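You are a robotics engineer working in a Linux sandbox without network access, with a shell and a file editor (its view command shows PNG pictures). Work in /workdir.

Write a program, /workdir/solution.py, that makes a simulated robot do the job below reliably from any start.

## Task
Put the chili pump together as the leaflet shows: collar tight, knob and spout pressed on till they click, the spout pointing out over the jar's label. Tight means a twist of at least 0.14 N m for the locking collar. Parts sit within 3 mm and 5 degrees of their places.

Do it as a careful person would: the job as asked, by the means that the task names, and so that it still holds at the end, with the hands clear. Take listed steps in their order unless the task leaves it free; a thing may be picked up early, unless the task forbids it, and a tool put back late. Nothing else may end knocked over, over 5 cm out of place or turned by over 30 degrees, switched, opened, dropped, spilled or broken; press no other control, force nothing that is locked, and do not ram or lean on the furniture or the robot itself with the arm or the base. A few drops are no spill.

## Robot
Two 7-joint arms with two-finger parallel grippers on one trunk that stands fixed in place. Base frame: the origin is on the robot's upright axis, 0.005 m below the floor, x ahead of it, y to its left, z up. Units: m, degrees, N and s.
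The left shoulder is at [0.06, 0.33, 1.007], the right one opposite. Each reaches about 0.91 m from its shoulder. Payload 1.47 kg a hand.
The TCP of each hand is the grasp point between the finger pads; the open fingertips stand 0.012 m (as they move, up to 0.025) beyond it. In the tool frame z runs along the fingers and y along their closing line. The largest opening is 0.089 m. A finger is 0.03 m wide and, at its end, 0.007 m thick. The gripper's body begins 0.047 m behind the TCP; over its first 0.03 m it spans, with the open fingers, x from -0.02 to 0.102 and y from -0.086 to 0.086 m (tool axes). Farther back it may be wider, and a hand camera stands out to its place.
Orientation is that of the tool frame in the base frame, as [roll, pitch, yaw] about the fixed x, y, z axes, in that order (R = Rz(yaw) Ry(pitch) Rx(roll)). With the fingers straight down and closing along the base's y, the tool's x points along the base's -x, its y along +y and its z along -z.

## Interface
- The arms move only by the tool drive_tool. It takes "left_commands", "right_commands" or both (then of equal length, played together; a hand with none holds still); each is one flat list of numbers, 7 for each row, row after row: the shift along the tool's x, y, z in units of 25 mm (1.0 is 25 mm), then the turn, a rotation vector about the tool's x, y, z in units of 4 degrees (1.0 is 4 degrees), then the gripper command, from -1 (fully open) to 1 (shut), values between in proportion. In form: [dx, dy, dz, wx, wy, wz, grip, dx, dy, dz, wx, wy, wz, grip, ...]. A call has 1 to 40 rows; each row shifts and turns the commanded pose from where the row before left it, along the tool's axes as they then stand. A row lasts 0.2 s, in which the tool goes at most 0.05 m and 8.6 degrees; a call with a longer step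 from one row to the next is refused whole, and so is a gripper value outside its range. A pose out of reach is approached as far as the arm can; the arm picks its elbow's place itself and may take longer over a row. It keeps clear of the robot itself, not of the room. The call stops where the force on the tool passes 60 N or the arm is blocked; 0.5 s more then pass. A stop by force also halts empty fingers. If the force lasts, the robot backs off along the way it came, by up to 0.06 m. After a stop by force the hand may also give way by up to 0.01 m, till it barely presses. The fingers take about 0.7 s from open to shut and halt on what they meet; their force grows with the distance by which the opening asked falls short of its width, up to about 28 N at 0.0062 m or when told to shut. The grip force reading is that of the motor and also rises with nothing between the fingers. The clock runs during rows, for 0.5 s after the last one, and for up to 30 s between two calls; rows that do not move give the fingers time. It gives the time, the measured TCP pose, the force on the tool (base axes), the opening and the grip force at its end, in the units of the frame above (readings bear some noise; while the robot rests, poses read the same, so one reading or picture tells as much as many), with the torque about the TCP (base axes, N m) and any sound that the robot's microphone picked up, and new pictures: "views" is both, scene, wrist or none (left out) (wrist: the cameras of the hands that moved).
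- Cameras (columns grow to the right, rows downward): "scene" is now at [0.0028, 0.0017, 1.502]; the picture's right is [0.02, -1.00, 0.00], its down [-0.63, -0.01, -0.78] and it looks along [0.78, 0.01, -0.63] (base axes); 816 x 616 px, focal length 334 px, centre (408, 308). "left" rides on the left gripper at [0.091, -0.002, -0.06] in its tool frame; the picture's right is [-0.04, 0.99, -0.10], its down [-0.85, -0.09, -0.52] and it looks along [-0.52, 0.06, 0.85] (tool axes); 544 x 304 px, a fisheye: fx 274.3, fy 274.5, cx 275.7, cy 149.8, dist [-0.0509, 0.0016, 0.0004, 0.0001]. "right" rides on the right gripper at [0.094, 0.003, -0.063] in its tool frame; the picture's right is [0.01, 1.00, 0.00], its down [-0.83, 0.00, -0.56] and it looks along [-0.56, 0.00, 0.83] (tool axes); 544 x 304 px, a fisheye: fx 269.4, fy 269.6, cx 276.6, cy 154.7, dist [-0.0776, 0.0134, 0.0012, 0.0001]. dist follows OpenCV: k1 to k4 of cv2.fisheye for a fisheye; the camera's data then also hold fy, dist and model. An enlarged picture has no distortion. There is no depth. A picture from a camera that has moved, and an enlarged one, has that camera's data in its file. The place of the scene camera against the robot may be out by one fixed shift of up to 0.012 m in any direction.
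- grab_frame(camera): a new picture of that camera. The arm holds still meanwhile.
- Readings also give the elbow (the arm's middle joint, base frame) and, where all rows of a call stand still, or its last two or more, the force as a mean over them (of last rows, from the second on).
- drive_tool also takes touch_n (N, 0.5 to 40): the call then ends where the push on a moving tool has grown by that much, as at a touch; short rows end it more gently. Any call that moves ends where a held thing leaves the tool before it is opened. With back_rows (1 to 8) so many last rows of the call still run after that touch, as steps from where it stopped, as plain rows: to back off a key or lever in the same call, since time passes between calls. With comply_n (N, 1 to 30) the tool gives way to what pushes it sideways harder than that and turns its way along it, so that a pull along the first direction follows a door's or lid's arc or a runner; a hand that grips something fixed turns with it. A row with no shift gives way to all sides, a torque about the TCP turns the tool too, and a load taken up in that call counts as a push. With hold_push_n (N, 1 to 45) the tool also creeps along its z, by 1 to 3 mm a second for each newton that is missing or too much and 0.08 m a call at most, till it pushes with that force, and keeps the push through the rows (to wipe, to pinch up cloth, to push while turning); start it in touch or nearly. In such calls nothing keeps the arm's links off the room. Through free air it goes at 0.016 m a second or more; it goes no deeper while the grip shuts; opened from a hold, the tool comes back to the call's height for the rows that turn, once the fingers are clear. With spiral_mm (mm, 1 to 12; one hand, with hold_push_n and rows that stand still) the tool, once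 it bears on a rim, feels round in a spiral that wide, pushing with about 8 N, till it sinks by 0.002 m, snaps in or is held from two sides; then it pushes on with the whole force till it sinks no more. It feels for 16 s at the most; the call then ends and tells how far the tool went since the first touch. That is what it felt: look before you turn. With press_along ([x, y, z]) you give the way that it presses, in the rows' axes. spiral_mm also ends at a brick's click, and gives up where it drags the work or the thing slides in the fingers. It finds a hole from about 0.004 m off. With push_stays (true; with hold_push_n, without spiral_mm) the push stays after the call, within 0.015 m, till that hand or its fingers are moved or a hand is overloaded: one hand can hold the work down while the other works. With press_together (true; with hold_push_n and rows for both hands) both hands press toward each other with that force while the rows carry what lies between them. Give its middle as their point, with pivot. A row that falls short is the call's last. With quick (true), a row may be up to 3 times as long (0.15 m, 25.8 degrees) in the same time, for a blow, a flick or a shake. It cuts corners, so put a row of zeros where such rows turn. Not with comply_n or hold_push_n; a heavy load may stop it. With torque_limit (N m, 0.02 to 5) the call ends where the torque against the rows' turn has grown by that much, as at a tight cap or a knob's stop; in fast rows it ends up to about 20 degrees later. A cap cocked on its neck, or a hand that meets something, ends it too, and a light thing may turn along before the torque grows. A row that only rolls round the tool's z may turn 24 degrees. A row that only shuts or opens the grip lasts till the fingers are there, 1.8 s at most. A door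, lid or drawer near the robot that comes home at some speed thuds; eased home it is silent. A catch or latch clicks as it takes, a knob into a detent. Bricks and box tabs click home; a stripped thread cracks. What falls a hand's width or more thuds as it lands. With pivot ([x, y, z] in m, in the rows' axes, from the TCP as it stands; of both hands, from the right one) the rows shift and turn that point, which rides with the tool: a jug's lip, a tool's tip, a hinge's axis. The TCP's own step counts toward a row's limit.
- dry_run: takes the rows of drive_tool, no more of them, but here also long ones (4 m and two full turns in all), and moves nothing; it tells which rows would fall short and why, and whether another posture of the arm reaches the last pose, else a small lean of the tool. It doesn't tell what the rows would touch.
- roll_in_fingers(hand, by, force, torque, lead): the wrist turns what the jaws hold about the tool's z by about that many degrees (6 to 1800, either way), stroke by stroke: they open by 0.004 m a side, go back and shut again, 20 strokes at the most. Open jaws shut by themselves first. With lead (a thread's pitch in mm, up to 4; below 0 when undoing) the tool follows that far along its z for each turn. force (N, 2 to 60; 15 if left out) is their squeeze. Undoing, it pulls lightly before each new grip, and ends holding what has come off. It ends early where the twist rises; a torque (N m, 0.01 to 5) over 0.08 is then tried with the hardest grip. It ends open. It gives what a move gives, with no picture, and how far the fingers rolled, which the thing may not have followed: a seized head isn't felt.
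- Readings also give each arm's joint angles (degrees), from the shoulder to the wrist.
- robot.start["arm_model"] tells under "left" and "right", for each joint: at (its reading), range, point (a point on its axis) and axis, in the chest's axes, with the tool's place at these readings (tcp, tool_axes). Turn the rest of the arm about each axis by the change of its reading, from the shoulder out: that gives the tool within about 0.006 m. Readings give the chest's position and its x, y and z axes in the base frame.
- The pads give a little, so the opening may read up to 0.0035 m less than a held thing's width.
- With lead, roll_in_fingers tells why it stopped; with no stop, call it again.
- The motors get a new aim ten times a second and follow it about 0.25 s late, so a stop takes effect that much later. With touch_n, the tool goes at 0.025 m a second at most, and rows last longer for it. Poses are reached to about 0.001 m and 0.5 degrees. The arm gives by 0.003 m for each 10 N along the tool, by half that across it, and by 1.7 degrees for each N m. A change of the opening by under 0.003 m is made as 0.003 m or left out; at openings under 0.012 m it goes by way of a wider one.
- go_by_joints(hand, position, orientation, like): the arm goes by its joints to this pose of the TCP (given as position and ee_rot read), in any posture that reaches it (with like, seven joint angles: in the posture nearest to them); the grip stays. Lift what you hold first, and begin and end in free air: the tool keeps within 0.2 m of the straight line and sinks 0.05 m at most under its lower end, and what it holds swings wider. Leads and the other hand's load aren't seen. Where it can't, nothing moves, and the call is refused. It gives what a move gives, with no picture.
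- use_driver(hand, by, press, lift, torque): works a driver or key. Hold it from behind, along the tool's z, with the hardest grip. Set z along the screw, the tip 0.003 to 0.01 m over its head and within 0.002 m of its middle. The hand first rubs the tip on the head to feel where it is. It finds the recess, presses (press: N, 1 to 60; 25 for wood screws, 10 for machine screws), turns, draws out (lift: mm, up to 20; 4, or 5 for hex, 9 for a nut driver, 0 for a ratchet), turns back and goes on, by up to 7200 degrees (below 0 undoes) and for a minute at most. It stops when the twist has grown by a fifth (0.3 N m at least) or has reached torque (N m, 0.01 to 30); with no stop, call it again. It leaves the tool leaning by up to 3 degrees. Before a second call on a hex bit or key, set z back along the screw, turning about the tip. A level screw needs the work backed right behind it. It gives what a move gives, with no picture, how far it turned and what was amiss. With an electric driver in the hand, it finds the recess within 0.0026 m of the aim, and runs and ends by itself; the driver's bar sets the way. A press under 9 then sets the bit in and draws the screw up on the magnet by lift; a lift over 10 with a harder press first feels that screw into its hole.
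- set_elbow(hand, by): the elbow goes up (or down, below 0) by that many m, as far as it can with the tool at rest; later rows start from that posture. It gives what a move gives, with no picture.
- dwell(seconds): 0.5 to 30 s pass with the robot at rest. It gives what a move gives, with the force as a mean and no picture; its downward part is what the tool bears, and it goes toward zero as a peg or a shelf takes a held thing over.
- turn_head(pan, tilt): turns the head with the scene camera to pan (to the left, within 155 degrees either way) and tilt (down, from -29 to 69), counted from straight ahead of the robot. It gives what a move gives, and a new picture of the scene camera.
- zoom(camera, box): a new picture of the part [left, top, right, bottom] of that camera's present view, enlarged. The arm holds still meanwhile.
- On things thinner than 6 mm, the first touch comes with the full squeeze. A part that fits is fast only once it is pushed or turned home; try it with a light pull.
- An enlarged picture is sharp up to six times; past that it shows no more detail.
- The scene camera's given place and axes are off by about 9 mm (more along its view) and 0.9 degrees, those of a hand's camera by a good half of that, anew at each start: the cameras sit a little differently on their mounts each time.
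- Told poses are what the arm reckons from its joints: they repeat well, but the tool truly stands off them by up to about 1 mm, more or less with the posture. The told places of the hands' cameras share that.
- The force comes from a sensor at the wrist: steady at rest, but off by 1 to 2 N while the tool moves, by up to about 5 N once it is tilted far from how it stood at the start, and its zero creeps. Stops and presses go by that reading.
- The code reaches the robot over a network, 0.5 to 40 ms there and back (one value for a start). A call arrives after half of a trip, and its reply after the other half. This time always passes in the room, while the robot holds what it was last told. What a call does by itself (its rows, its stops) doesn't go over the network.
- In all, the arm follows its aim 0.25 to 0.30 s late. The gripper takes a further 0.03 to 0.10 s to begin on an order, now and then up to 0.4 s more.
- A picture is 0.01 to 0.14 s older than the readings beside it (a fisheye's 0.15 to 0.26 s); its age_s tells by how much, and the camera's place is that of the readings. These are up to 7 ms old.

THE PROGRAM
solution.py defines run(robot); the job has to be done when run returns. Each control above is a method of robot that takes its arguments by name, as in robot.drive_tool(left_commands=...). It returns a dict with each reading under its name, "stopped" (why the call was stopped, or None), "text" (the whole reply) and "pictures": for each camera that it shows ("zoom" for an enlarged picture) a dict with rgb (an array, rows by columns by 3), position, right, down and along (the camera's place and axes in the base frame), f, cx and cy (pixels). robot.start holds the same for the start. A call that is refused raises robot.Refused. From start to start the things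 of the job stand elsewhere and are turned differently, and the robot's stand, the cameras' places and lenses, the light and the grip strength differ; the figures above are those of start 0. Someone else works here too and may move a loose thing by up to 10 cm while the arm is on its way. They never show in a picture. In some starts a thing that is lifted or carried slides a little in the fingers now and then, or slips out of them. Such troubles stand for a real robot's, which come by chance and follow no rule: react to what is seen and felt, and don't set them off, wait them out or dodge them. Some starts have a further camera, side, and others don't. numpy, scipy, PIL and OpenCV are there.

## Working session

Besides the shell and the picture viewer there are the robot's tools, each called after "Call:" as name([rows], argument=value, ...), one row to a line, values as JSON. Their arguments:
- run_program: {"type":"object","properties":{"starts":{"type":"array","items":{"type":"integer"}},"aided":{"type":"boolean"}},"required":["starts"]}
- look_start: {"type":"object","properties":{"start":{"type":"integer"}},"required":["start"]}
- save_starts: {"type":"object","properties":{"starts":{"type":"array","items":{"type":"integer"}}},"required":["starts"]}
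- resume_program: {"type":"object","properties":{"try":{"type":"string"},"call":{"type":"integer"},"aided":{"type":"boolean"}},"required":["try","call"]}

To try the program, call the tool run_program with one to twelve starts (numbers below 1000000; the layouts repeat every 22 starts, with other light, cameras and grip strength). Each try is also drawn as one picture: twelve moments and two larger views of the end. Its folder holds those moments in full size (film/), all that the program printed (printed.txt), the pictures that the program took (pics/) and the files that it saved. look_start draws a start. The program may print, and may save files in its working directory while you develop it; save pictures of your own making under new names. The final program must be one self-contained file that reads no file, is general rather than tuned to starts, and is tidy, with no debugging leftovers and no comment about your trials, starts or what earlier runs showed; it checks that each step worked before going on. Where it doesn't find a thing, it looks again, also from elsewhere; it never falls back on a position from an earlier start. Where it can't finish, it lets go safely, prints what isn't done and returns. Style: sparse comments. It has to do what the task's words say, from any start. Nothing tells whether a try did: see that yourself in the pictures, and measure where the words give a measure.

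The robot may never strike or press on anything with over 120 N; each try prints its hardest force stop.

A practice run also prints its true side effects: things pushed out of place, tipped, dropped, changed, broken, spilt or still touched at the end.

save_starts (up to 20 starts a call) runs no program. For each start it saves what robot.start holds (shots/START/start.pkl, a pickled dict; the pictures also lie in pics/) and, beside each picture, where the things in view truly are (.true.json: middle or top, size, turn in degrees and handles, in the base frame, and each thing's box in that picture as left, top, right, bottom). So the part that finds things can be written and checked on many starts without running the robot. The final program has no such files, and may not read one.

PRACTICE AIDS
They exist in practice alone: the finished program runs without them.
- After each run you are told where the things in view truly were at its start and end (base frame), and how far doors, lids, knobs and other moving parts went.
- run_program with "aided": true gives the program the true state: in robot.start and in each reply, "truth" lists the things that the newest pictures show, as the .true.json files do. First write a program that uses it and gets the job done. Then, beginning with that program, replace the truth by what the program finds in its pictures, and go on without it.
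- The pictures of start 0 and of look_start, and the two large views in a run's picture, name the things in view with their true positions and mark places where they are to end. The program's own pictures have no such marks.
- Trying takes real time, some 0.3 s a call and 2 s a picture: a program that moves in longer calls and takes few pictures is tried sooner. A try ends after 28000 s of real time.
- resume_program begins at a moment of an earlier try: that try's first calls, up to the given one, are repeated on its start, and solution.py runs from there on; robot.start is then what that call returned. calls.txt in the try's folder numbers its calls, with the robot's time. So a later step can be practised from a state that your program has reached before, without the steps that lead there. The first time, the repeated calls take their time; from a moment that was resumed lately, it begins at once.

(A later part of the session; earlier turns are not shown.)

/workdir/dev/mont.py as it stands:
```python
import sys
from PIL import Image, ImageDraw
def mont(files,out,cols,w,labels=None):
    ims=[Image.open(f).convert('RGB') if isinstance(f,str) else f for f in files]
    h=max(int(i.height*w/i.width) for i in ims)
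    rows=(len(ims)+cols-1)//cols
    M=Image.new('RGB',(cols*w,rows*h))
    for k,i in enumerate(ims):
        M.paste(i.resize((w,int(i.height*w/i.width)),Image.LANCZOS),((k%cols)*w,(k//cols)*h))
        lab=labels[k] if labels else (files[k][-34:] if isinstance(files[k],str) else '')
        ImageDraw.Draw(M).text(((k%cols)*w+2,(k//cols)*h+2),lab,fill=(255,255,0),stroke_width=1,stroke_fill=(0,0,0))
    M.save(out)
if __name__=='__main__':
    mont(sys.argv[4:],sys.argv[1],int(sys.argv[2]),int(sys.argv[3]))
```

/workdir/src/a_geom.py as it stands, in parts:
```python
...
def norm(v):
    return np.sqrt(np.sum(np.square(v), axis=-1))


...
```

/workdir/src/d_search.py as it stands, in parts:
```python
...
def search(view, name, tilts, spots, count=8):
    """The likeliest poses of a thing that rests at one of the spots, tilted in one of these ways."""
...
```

```bash
cd /workdir; R=runs/038_start104; python dev/mont.py view/a.png 1 1500 $R/d081* $R/d084* $R/d086* ; grep -E "calibrate|match_cam" $R/log.txt | cut -c1-200; grep "check -> body" $R/log.txt | sed -E "s/ +/ /g; s/lean.*err//" | cut -c1-100 | awk 'NR%3==0' | head -24
```

```text
  22.5   calibrate_hand -> (True, array([ 1.99, -0.35,  6.35, -0.09,  0.14,  0.2 ])) 0.6s
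  46.2   calibrate_hand -> (True, array([-0.81, -1.64, -4.65, -0.44,  0.36, -0.27])) 0.6s
  57.2   match_cameras -> (True, np.float64(0.745265959557314), array([ 9.22,  4.38,  0.61, -0.18, -0.26,  0.59]), ['board'], 'd001') 0.7s
  70.7  match_cameras -> (True, np.float64(0.7448499442139416), array([ 5.31, -5.34,  1.79, -0.7 , -0.05,  0.44]), ['board', 'body', 'jar'], 'd004') 1.0s
 100.1 check -> body 0.69 [ 0.6654 -0.0891 0.754 ]  [1.4 0.9 3. ] true yaw 108.0 tilt 0 d013 0.2s
 214.5 check -> body 0.77 [0.6559 0.1277 0.7606]  [ 0.9 -0.3 2.6] true yaw 67.0 tilt 0 d025 0.2s
 290.9 check -> body 0.80 [0.656 0.1262 0.7602]  [ 1. -1.8 2.2] true yaw 67.0 tilt 0 d035 0.2s
 347.8 check -> body 0.76 [0.6576 0.1263 0.7603]  [ 0.6 -1.7 2.3] true yaw 67.0 tilt 0 d038 0.2s
 401.5 check -> body 0.78 [0.6586 0.1268 0.7598]  [ 1.6 -1.2 1.8] true yaw 67.0 tilt 0 d041 0.2s
 429.4 check -> body 0.80 [0.6582 0.1261 0.7602]  [ 1.2 -1.9 2.2] true yaw 67.0 tilt 0 d045 0.2s
 522.0 check -> body 0.77 [0.6566 0.1254 0.7625]  [-0.4 -2.6 4.5] true yaw 67.0 tilt 0 d055 0.2s
 765.6 check -> body 0.84 [0.6613 0.1266 0.7599]  [ 4.3 -1.4 1.9] true yaw 67.0 tilt 0 d077 0.1s
 830.5 check -> body 0.80 [0.6631 0.1267 0.7578]  [ 5.1 -1.3 -0.2] true yaw 67.0 tilt 0 d086 0.2s
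 954.6 check -> body 0.63 [0.6688 0.1225 0.7655]  [ 0.6 -0.4 1.4] true yaw 67.0 tilt 4 d095 0.2s
1049.4 check -> body 0.82 [0.6718 0.1193 0.7684]  [ 0.6 -2.8 4.2] true yaw 67.0 tilt 4 d101 0.2s
1117.7 check -> body 0.78 [0.6726 0.1205 0.768 ]  [ 1.3 -1.6 3.7] true yaw 67.0 tilt 4 d107 0.2s
```

View /workdir/view/a.png

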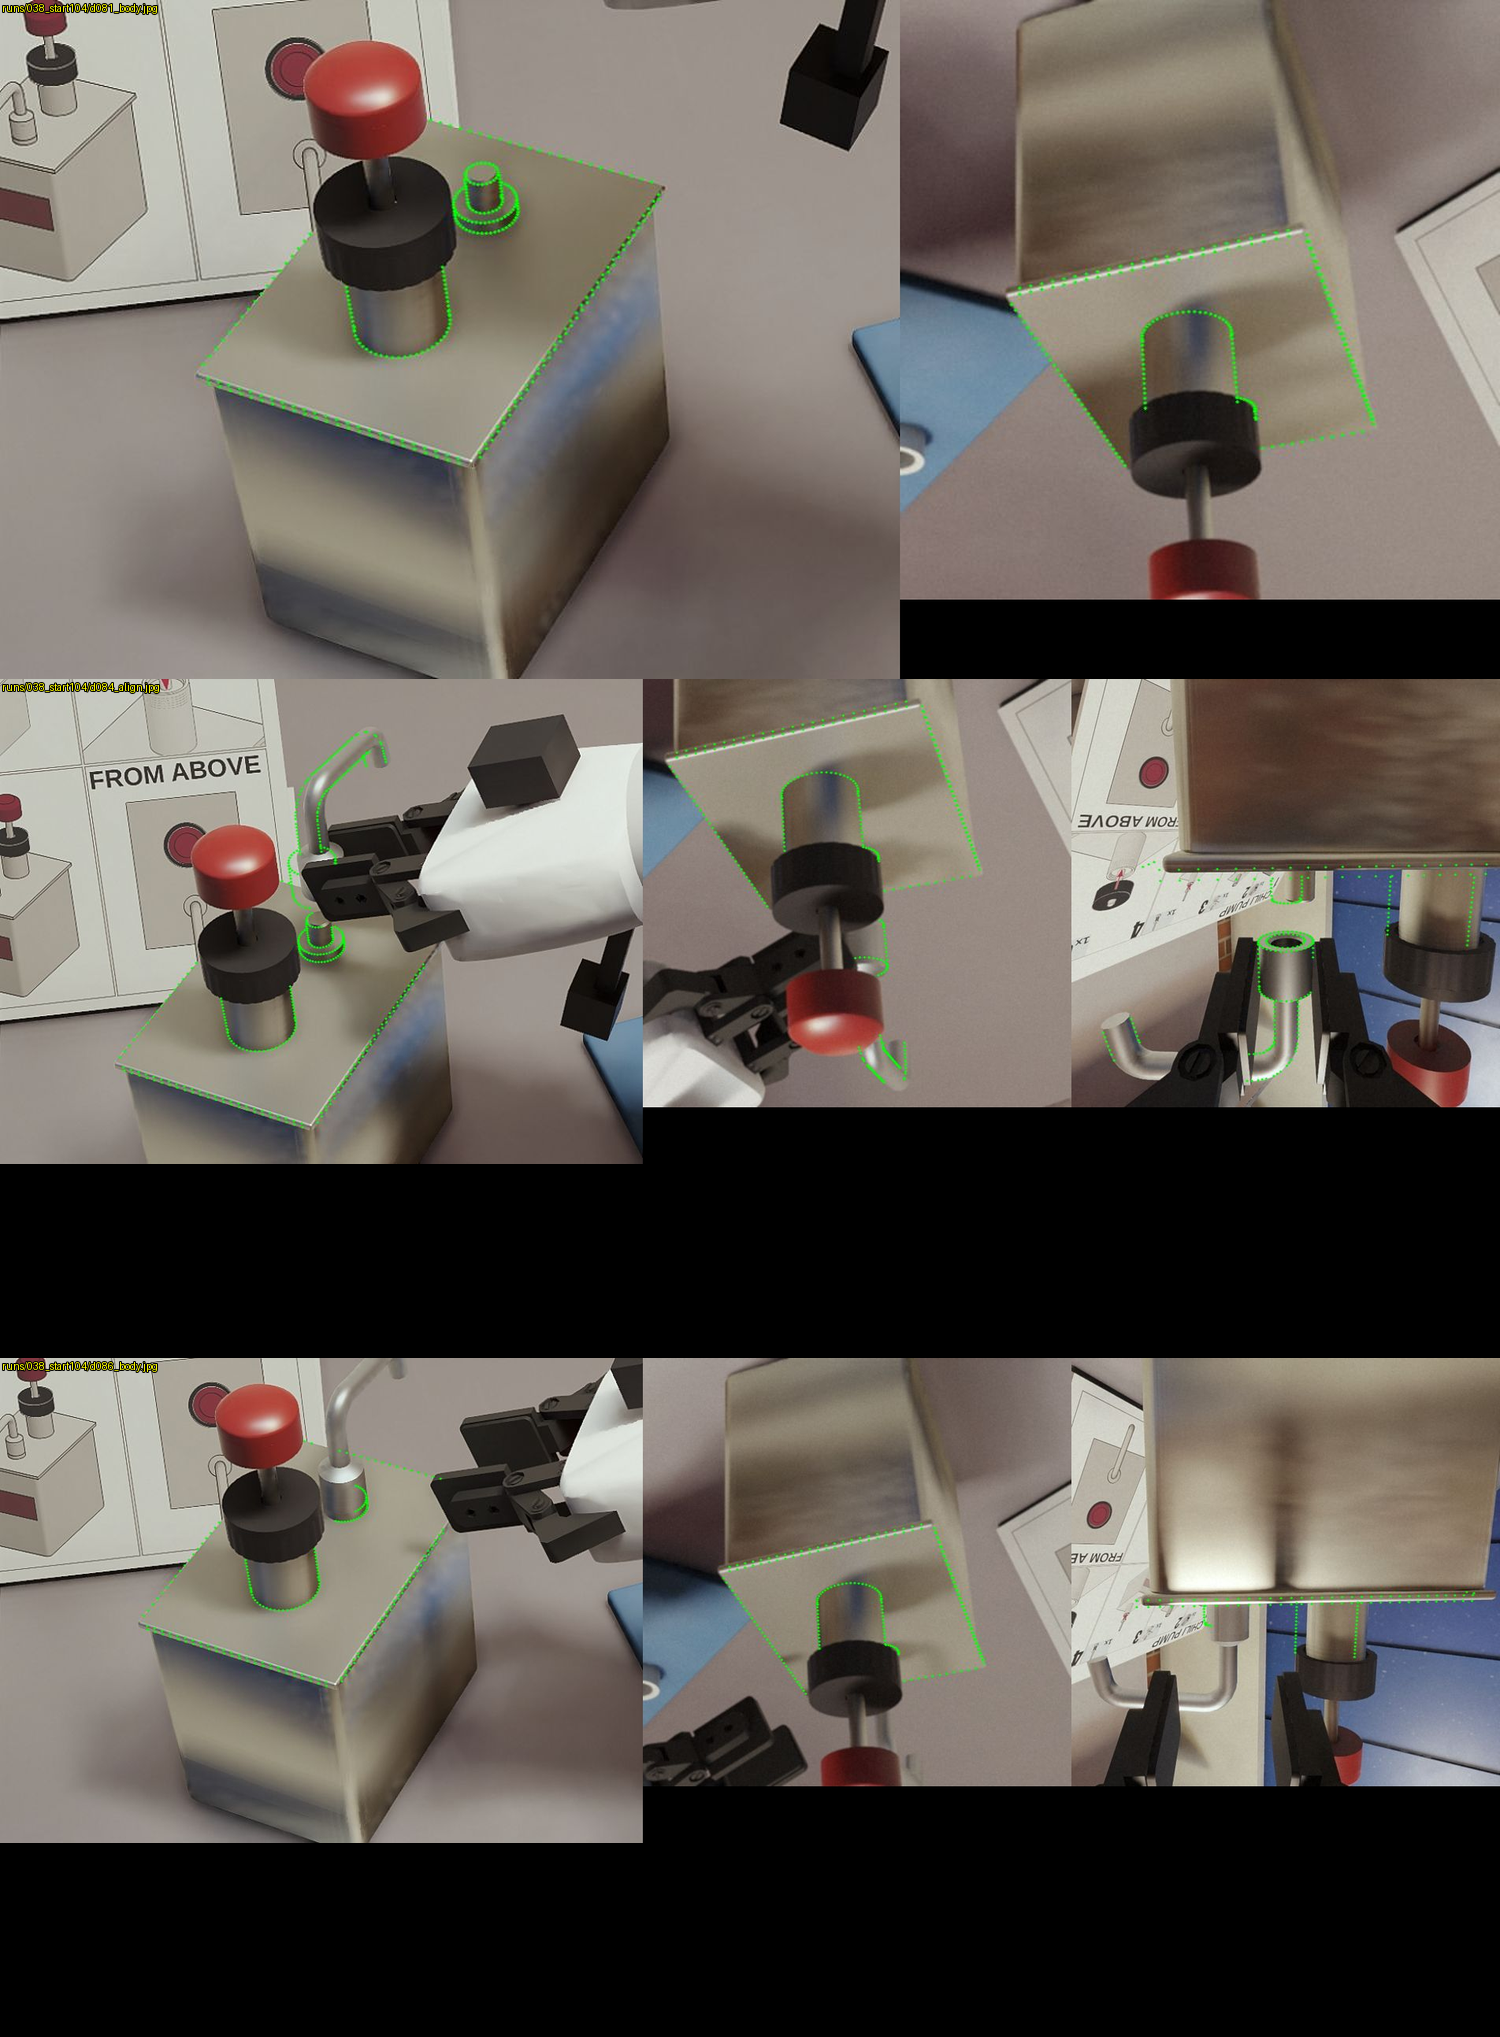

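```bash
cd /workdir; cat > dev/errs.py <<'E'
import re,glob,sys,numpy as np
np.set_printoptions(precision=1,suppress=True,linewidth=170)
for d in sorted(glob.glob('/workdir/runs/'+sys.argv[1]+'_start*')):
    E=[]
    for l in open(d+'/log.txt'):
        m=re.search(r'check -> body (\S+) .* err \[(.*?)\]',l)
        if m and float(m[1])>.6: E.append([float(x) for x in m[2].split()])
    E=np.array(E); E=E[np.linalg.norm(E,axis=1)<9] if len(E) else E
    c=[re.search(r'array\((.*?)\)',l)[1].replace(' ','') for l in open(d+'/log.txt') if 'calibrate_hand' in l]
    if len(E): print(d.split('/')[-1],len(E),'mean',E.mean(0),'p90',np.percentile(np.linalg.norm(E,axis=1),90).round(1),*c)
E
python dev/errs.py '03[78]'; ls runs/038_start104/pics | head -40 | tr '\n' ' '; cat runs/038_start104/pics/$(ls runs/038_start104/pics | grep json | sed -n 30p) | head -c 700
```

```text
037_start12 26 mean [ 0.2 -0.3  0.6] p90 1.7 [2.21,4.25,0.32,0.07,0.05,-0.03] [5.47,-3.2,-5.61,0.2,0.75,-0.35]
037_start17 26 mean [ 0.3 -0.9 -2.7] p90 4.3 [-5.1,-6.01,0.9,0.48,0.19,0.34] [0.74,-5.22,3.51,0.15,-0.07,-0.09]
037_start19 5 mean [ 1.  -0.9 -1.9] p90 3.2 [0.32,-0.09,7.19,-0.01,0.16,-0.03] [1.08,-0.51,-0.54,-0.02,-0.29,-0.17]
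037_start20 27 mean [ 0.1 -0.2 -1.7] p90 2.9 [4.09,-3.87,-2.31,0.6,0.18,0.07] [0.34,-1.12,-5.56,0.57,-0.28,0.]
037_start21 25 mean [ 0.1  0.9 -0.4] p90 1.6 [0.3,-2.29,-6.7,0.24,-0.04,0.21] [2.11,-4.86,-1.22,0.06,0.07,0.81]
037_start24 36 mean [ 0.2 -0.  -0.6] p90 1.4 [-1.08,-5.3,2.29,0.05,-0.14,-0.1] [2.28,-0.37,-8.61,-0.16,0.09,0.38]
037_start30 35 mean [ 0.   0.6 -1.6] p90 2.9 [3.24,1.9,-5.12,0.22,-0.51,-0.33] [0.41,-10.4,-0.28,0.23,0.33,-0.18]
037_start31 34 mean [ 1.   0.6 -0.2] p90 2.2 [3.08,-2.43,2.85,-0.,0.21,-0.7] [-3.85,-5.03,5.94,0.05,-0.44,0.32]
037_start35 26 mean [-0.5  0.1 -0.5] p90 1.9 [1.67,-1.59,0.16,-0.22,-0.31,-0.4] [-2.37,1.07,-4.48,-0.39,-0.02,0.16]
037_start38 27 mean [0.1 0.3 0.9] p90 2.1 [1.15,6.55,-2.27,-0.58,-0.03,0.12] [3.17,3.94,-14.29,-0.15,0.01,0.25]
037_start6 29 mean [ 1.  -0.5 -0.4] p90 2.3 [1.66,-0.01,5.61,-0.15,-0.04,0.23] [0.76,-4.17,2.66,0.15,0.17,0.21]
037_start7 27 mean [-0.8 -0.1 -0.7] p90 2.1 [8.43,4.24,-6.18,0.07,0.39,-0.21] [-2.5,-0.62,0.31,0.08,-0.14,-0.57]
038_start100 33 mean [ 1.2 -0.1 -0.1] p90 2.3 [0.3,-5.19,10.91,-0.09,-0.3,-0.09] [2.86,1.33,13.35,0.04,-0.48,0.34]
038_start101 35 mean [0.2 0.1 0.7] p90 1.2 [-5.42,-2.96,-6.22,-0.01,0.52,0.1] [-3.37,-0.82,-5.53,-0.03,0.93,-0.26]
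038_start102 29 mean [-0.5  0.3 -2.6] p90 3.5 [5.69,-1.15,-4.89,-0.11,0.18,-0.1] [1.04,-2.57,-0.23,0.15,0.23,-0.19]
038_start103 32 mean [-0.  -0.7 -0.6] p90 1.7 [3.9,0.72,-6.37,-0.21,0.21,0.06] [4.34,-2.16,4.12,0.29,0.48,0.18]
038_start104 36 mean [ 1.5 -1.4  2.6] p90 5.2 [1.99,-0.35,6.35,-0.09,0.14,0.2] [-0.81,-1.64,-4.65,-0.44,0.36,-0.27]
038_start105 30 mean [-0.2  0.8  0.7] p90 2.8 [-2.37,-3.02,-1.28,-0.07,0.25,0.16] [2.74,-2.34,-0.68,-0.05,-0.57,-0.45]
038_start106 30 mean [ 0.9 -1.4  7. ] p90 8.0 [3.83,-0.29,-0.42,-0.57,0.44,0.5] [-2.59,-2.57,-1.31,-0.64,-0.19,-0.03]
038_start107 30 mean [0.5 0.3 0.5] p90 2.2 [4.13,6.12,-3.03,-0.02,-0.25,0.03] [1.26,0.21,-5.28,-0.61,0.09,0.34]
038_start24 36 mean [ 0.2  0.2 -0.5] p90 1.4 [-1.05,-5.23,2.24,0.09,-0.15,-0.09] [2.23,-0.52,-8.79,-0.24,0.11,0.38]
038_start30 24 mean [-0.1  1.  -1.6] p90 2.7 [3.24,1.88,-5.11,0.21,-0.51,-0.33] [0.41,-10.43,-0.24,0.21,0.33,-0.18]
038_start49 27 mean [0.6 0.8 1.3] p90 2.7 [-0.18,-5.35,-2.58,-0.15,-0.64,0.19] [2.28,1.7,-10.38,-0.,0.2,0.27]
038_start52 25 mean [ 0.  -0.3 -1.6] p90 2.1 [-4.26,0.62,-7.18,-0.46,-0.14,-0.14] [-5.07,-2.84,-16.41,-0.17,0.4,0.17]
000_left.json 000_left.png 000_right.json 000_right.png 000_scene.json 000_scene.png 008_zoom.json 008_zoom.png 010_zoom.json 010_zoom.png 011_zoom.json 011_zoom.png 014_zoom.json 014_zoom.png 015_zoom.json 015_zoom.png 024_zoom.json 024_zoom.png 026_zoom.json 026_zoom.png 027_zoom.json 027_zoom.png 030_zoom.json 030_zoom.png 031_zoom.json 031_zoom.png 032_scene.json 032_scene.png 033_scene.json 033_scene.png 034_zoom.json 034_zoom.png 035_scene.json 035_scene.png 036_scene.json 036_scene.png 042_zoom.json 042_zoom.png 043_zoom.json 043_zoom.png {"position": [0.2752, 0.4104, 1.1532], "right": [0.7537, 0.6567, -0.0272], "down": [0.3354, -0.3488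, 0.8751], "along": [0.5652, -0.6687, -0.4831], "f": 586.0, "cx": 304.1, "cy": 282.0, "age_s": 0.22}
```

```bash
cd /workdir; R=runs/038_start106; grep -E "match_cam" $R/log.txt | cut -c1-200; grep "check -> " $R/log.txt | sed -E "s/ +/ /g; s/lean.*err//; s/true.*tilt//" | cut -c1-100 | head -34; python dev/mont.py view/a.png 1 1500 $R/d00?_survey* runs/038_start104/d004*
```

```text
  56.0   match_cameras -> (True, np.float64(0.7461696563690166), array([10.29,  4.22, 13.69, -0.02, -0.33, -0.22]), ['board'], 'd001') 0.9s
 113.6  match_cameras -> (True, np.float64(0.7443278854616511), array([19.33,  6.01, 14.88,  0.  , -0.79, -0.55]), ['board', 'body', 'jar'], 'd004') 0.9s
 56.0 check -> body 0.73 [0.6942 0.029 0.7627]  [ 0.7 -2.1 7.1]  42 d002 0.2s
 56.0 check -> jar 0.76 [0.6843 0.1957 0.7439]  [ 1.3 -2.3 7.1]  0 d003 0.2s
 113.6 check -> leaflet 0.61 [0.8849 0.3271 0.7474] lean 0.0@-22 x@-97.4 d005 0.1s
 113.6 check -> plunger 0.76 [ 0.7214 -0.1335 0.7569]  [-1.6 -1.5 10.7]  0 d006 0.1s
 113.6 check -> collar 0.93 [ 0.6833 -0.2056 0.7561]  [-0.7 -0.6 9.6]  0 d007 0.2s
 113.6 check -> knob 0.80 [ 0.5931 -0.1552 0.7558]  [-0.5 -1.2 8.8]  0 d008 0.1s
 113.6 check -> spout 0.76 [ 0.8403 -0.1936 0.7615]  [-1.8 -0.6 10.9]  99 d009 0.1s
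 113.6 check -> jar 0.79 [0.6842 0.1949 0.7427]  [ 1.2 -3.1 5.9]  0 d010 0.2s
 113.6 check -> jar 0.79 [0.6841 0.195 0.7427]  [ 1.1 -3. 6. ]  0 d011 0.2s
 113.6 check -> body 0.77 [0.6946 0.0287 0.7621]  [ 0.7 -2.5 6.6]  42 d012 0.2s
 150.4 check -> jar 0.71 [0.684 0.1937 0.7414]  [ 1. -4.3 4.6]  0 d013 0.2s
 150.4 check -> body 0.68 [0.6944 0.0289 0.7618]  [ 0.4 -2.3 6.4]  42 d014 0.2s
 194.8 check -> jar 0.82 [0.6842 0.1948 0.7418]  [ 1.2 -3.2 5.1]  0 d017 0.1s
 194.8 check -> body 0.57 [ 0.6907 -0.3701 0.7469]  [ 0.7 0.9 10.9]  0 d018 0.2s
 206.8 check -> body 0.76 [ 0.6892 -0.3702 0.745 ]  [-0.8 0.8 9. ]  0 d019 0.2s
 222.2 check -> body 0.13 [ 0.6911 -0.3714 0.7492]  [-15.9 50.6 13.2]  0 d020 0.2s
 237.4 check -> body 0.13 [ 0.6905 -0.3716 0.7495]  [-16.5 50.4 13.5]  0 d021 0.2s
 237.4 check -> body 0.71 [ 0.7055 -0.4212 0.7462]  [-1.5 0.8 10.2]  0 d022 0.2s
 261.8 check -> body 0.66 [ 0.7069 -0.4231 0.747 ]  [-0.1 -1.1 11. ]  0 d023 0.2s
 289.0 check -> jar 0.83 [0.6843 0.1948 0.7416]  [ 1.3 -3.2 4.9]  0 d026 0.1s
 289.0 check -> body 0.67 [ 0.6922 -0.3686 0.7458]  [ 1.2 -0.6 9.8]  0 d027 0.2s
 302.5 check -> body 0.66 [ 0.6914 -0.3684 0.7465]  [ 0.4 -0.4 10.5]  0 d028 0.2s
 337.6 check -> jar 0.78 [0.6844 0.1948 0.7429]  [ 1.4 -3.2 6.1]  0 d032 0.2s
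 349.3 check -> jar 0.80 [0.6838 0.1946 0.7444]  [ 0.8 -3.4 7.7]  0 d035 0.1s
 349.3 check -> body 0.64 [0.6831 0.1938 0.7596]  [ 0.1 -3.2 6.6]  0 d036 0.2s
 349.3 check -> body 0.63 [0.683 0.1939 0.7595]  [ 0. -3.1 6.5]  0 d037 0.2s
 349.3 check -> plunger 0.79 [ 0.7211 -0.1332 0.7576]  [-1.9 -1.2 11.4]  0 d038 0.1s
 378.9 check -> plunger 0.76 [ 0.7209 -0.1326 0.7564]  [-2.1 -0.6 10.2]  0 d039 0.1s
 415.2 check -> body 0.68 [0.6835 0.1951 0.7606]  [ 1.5 -1.9 7.6]  0 d042 0.2s
 415.2 check -> plunger 0.66 [0.6584 0.1935 0.8709]  [-0.2 -3.6 5.6]  0 d043 0.1s
 415.2 check -> body 0.65 [0.6834 0.1949 0.7606]  [ 1.4 -2.1 7.6]  0 d044 0.2s
 415.2 check -> collar 0.62 [ 0.6848 -0.2049 0.7539]  [0.8 0.1 7.4]  0 d045 0.1s
 439.7 check -> board 0.53 [ 0.6782 -0.1103 0.7451]  [-1.8 -2.3 8.1]  0 d046 0.1s
 439.7 check -> collar 0.69 [ 0.6838 -0.2053 0.7569]  [-0.2 -0.3 10.4]  0 d047 0.2s
```

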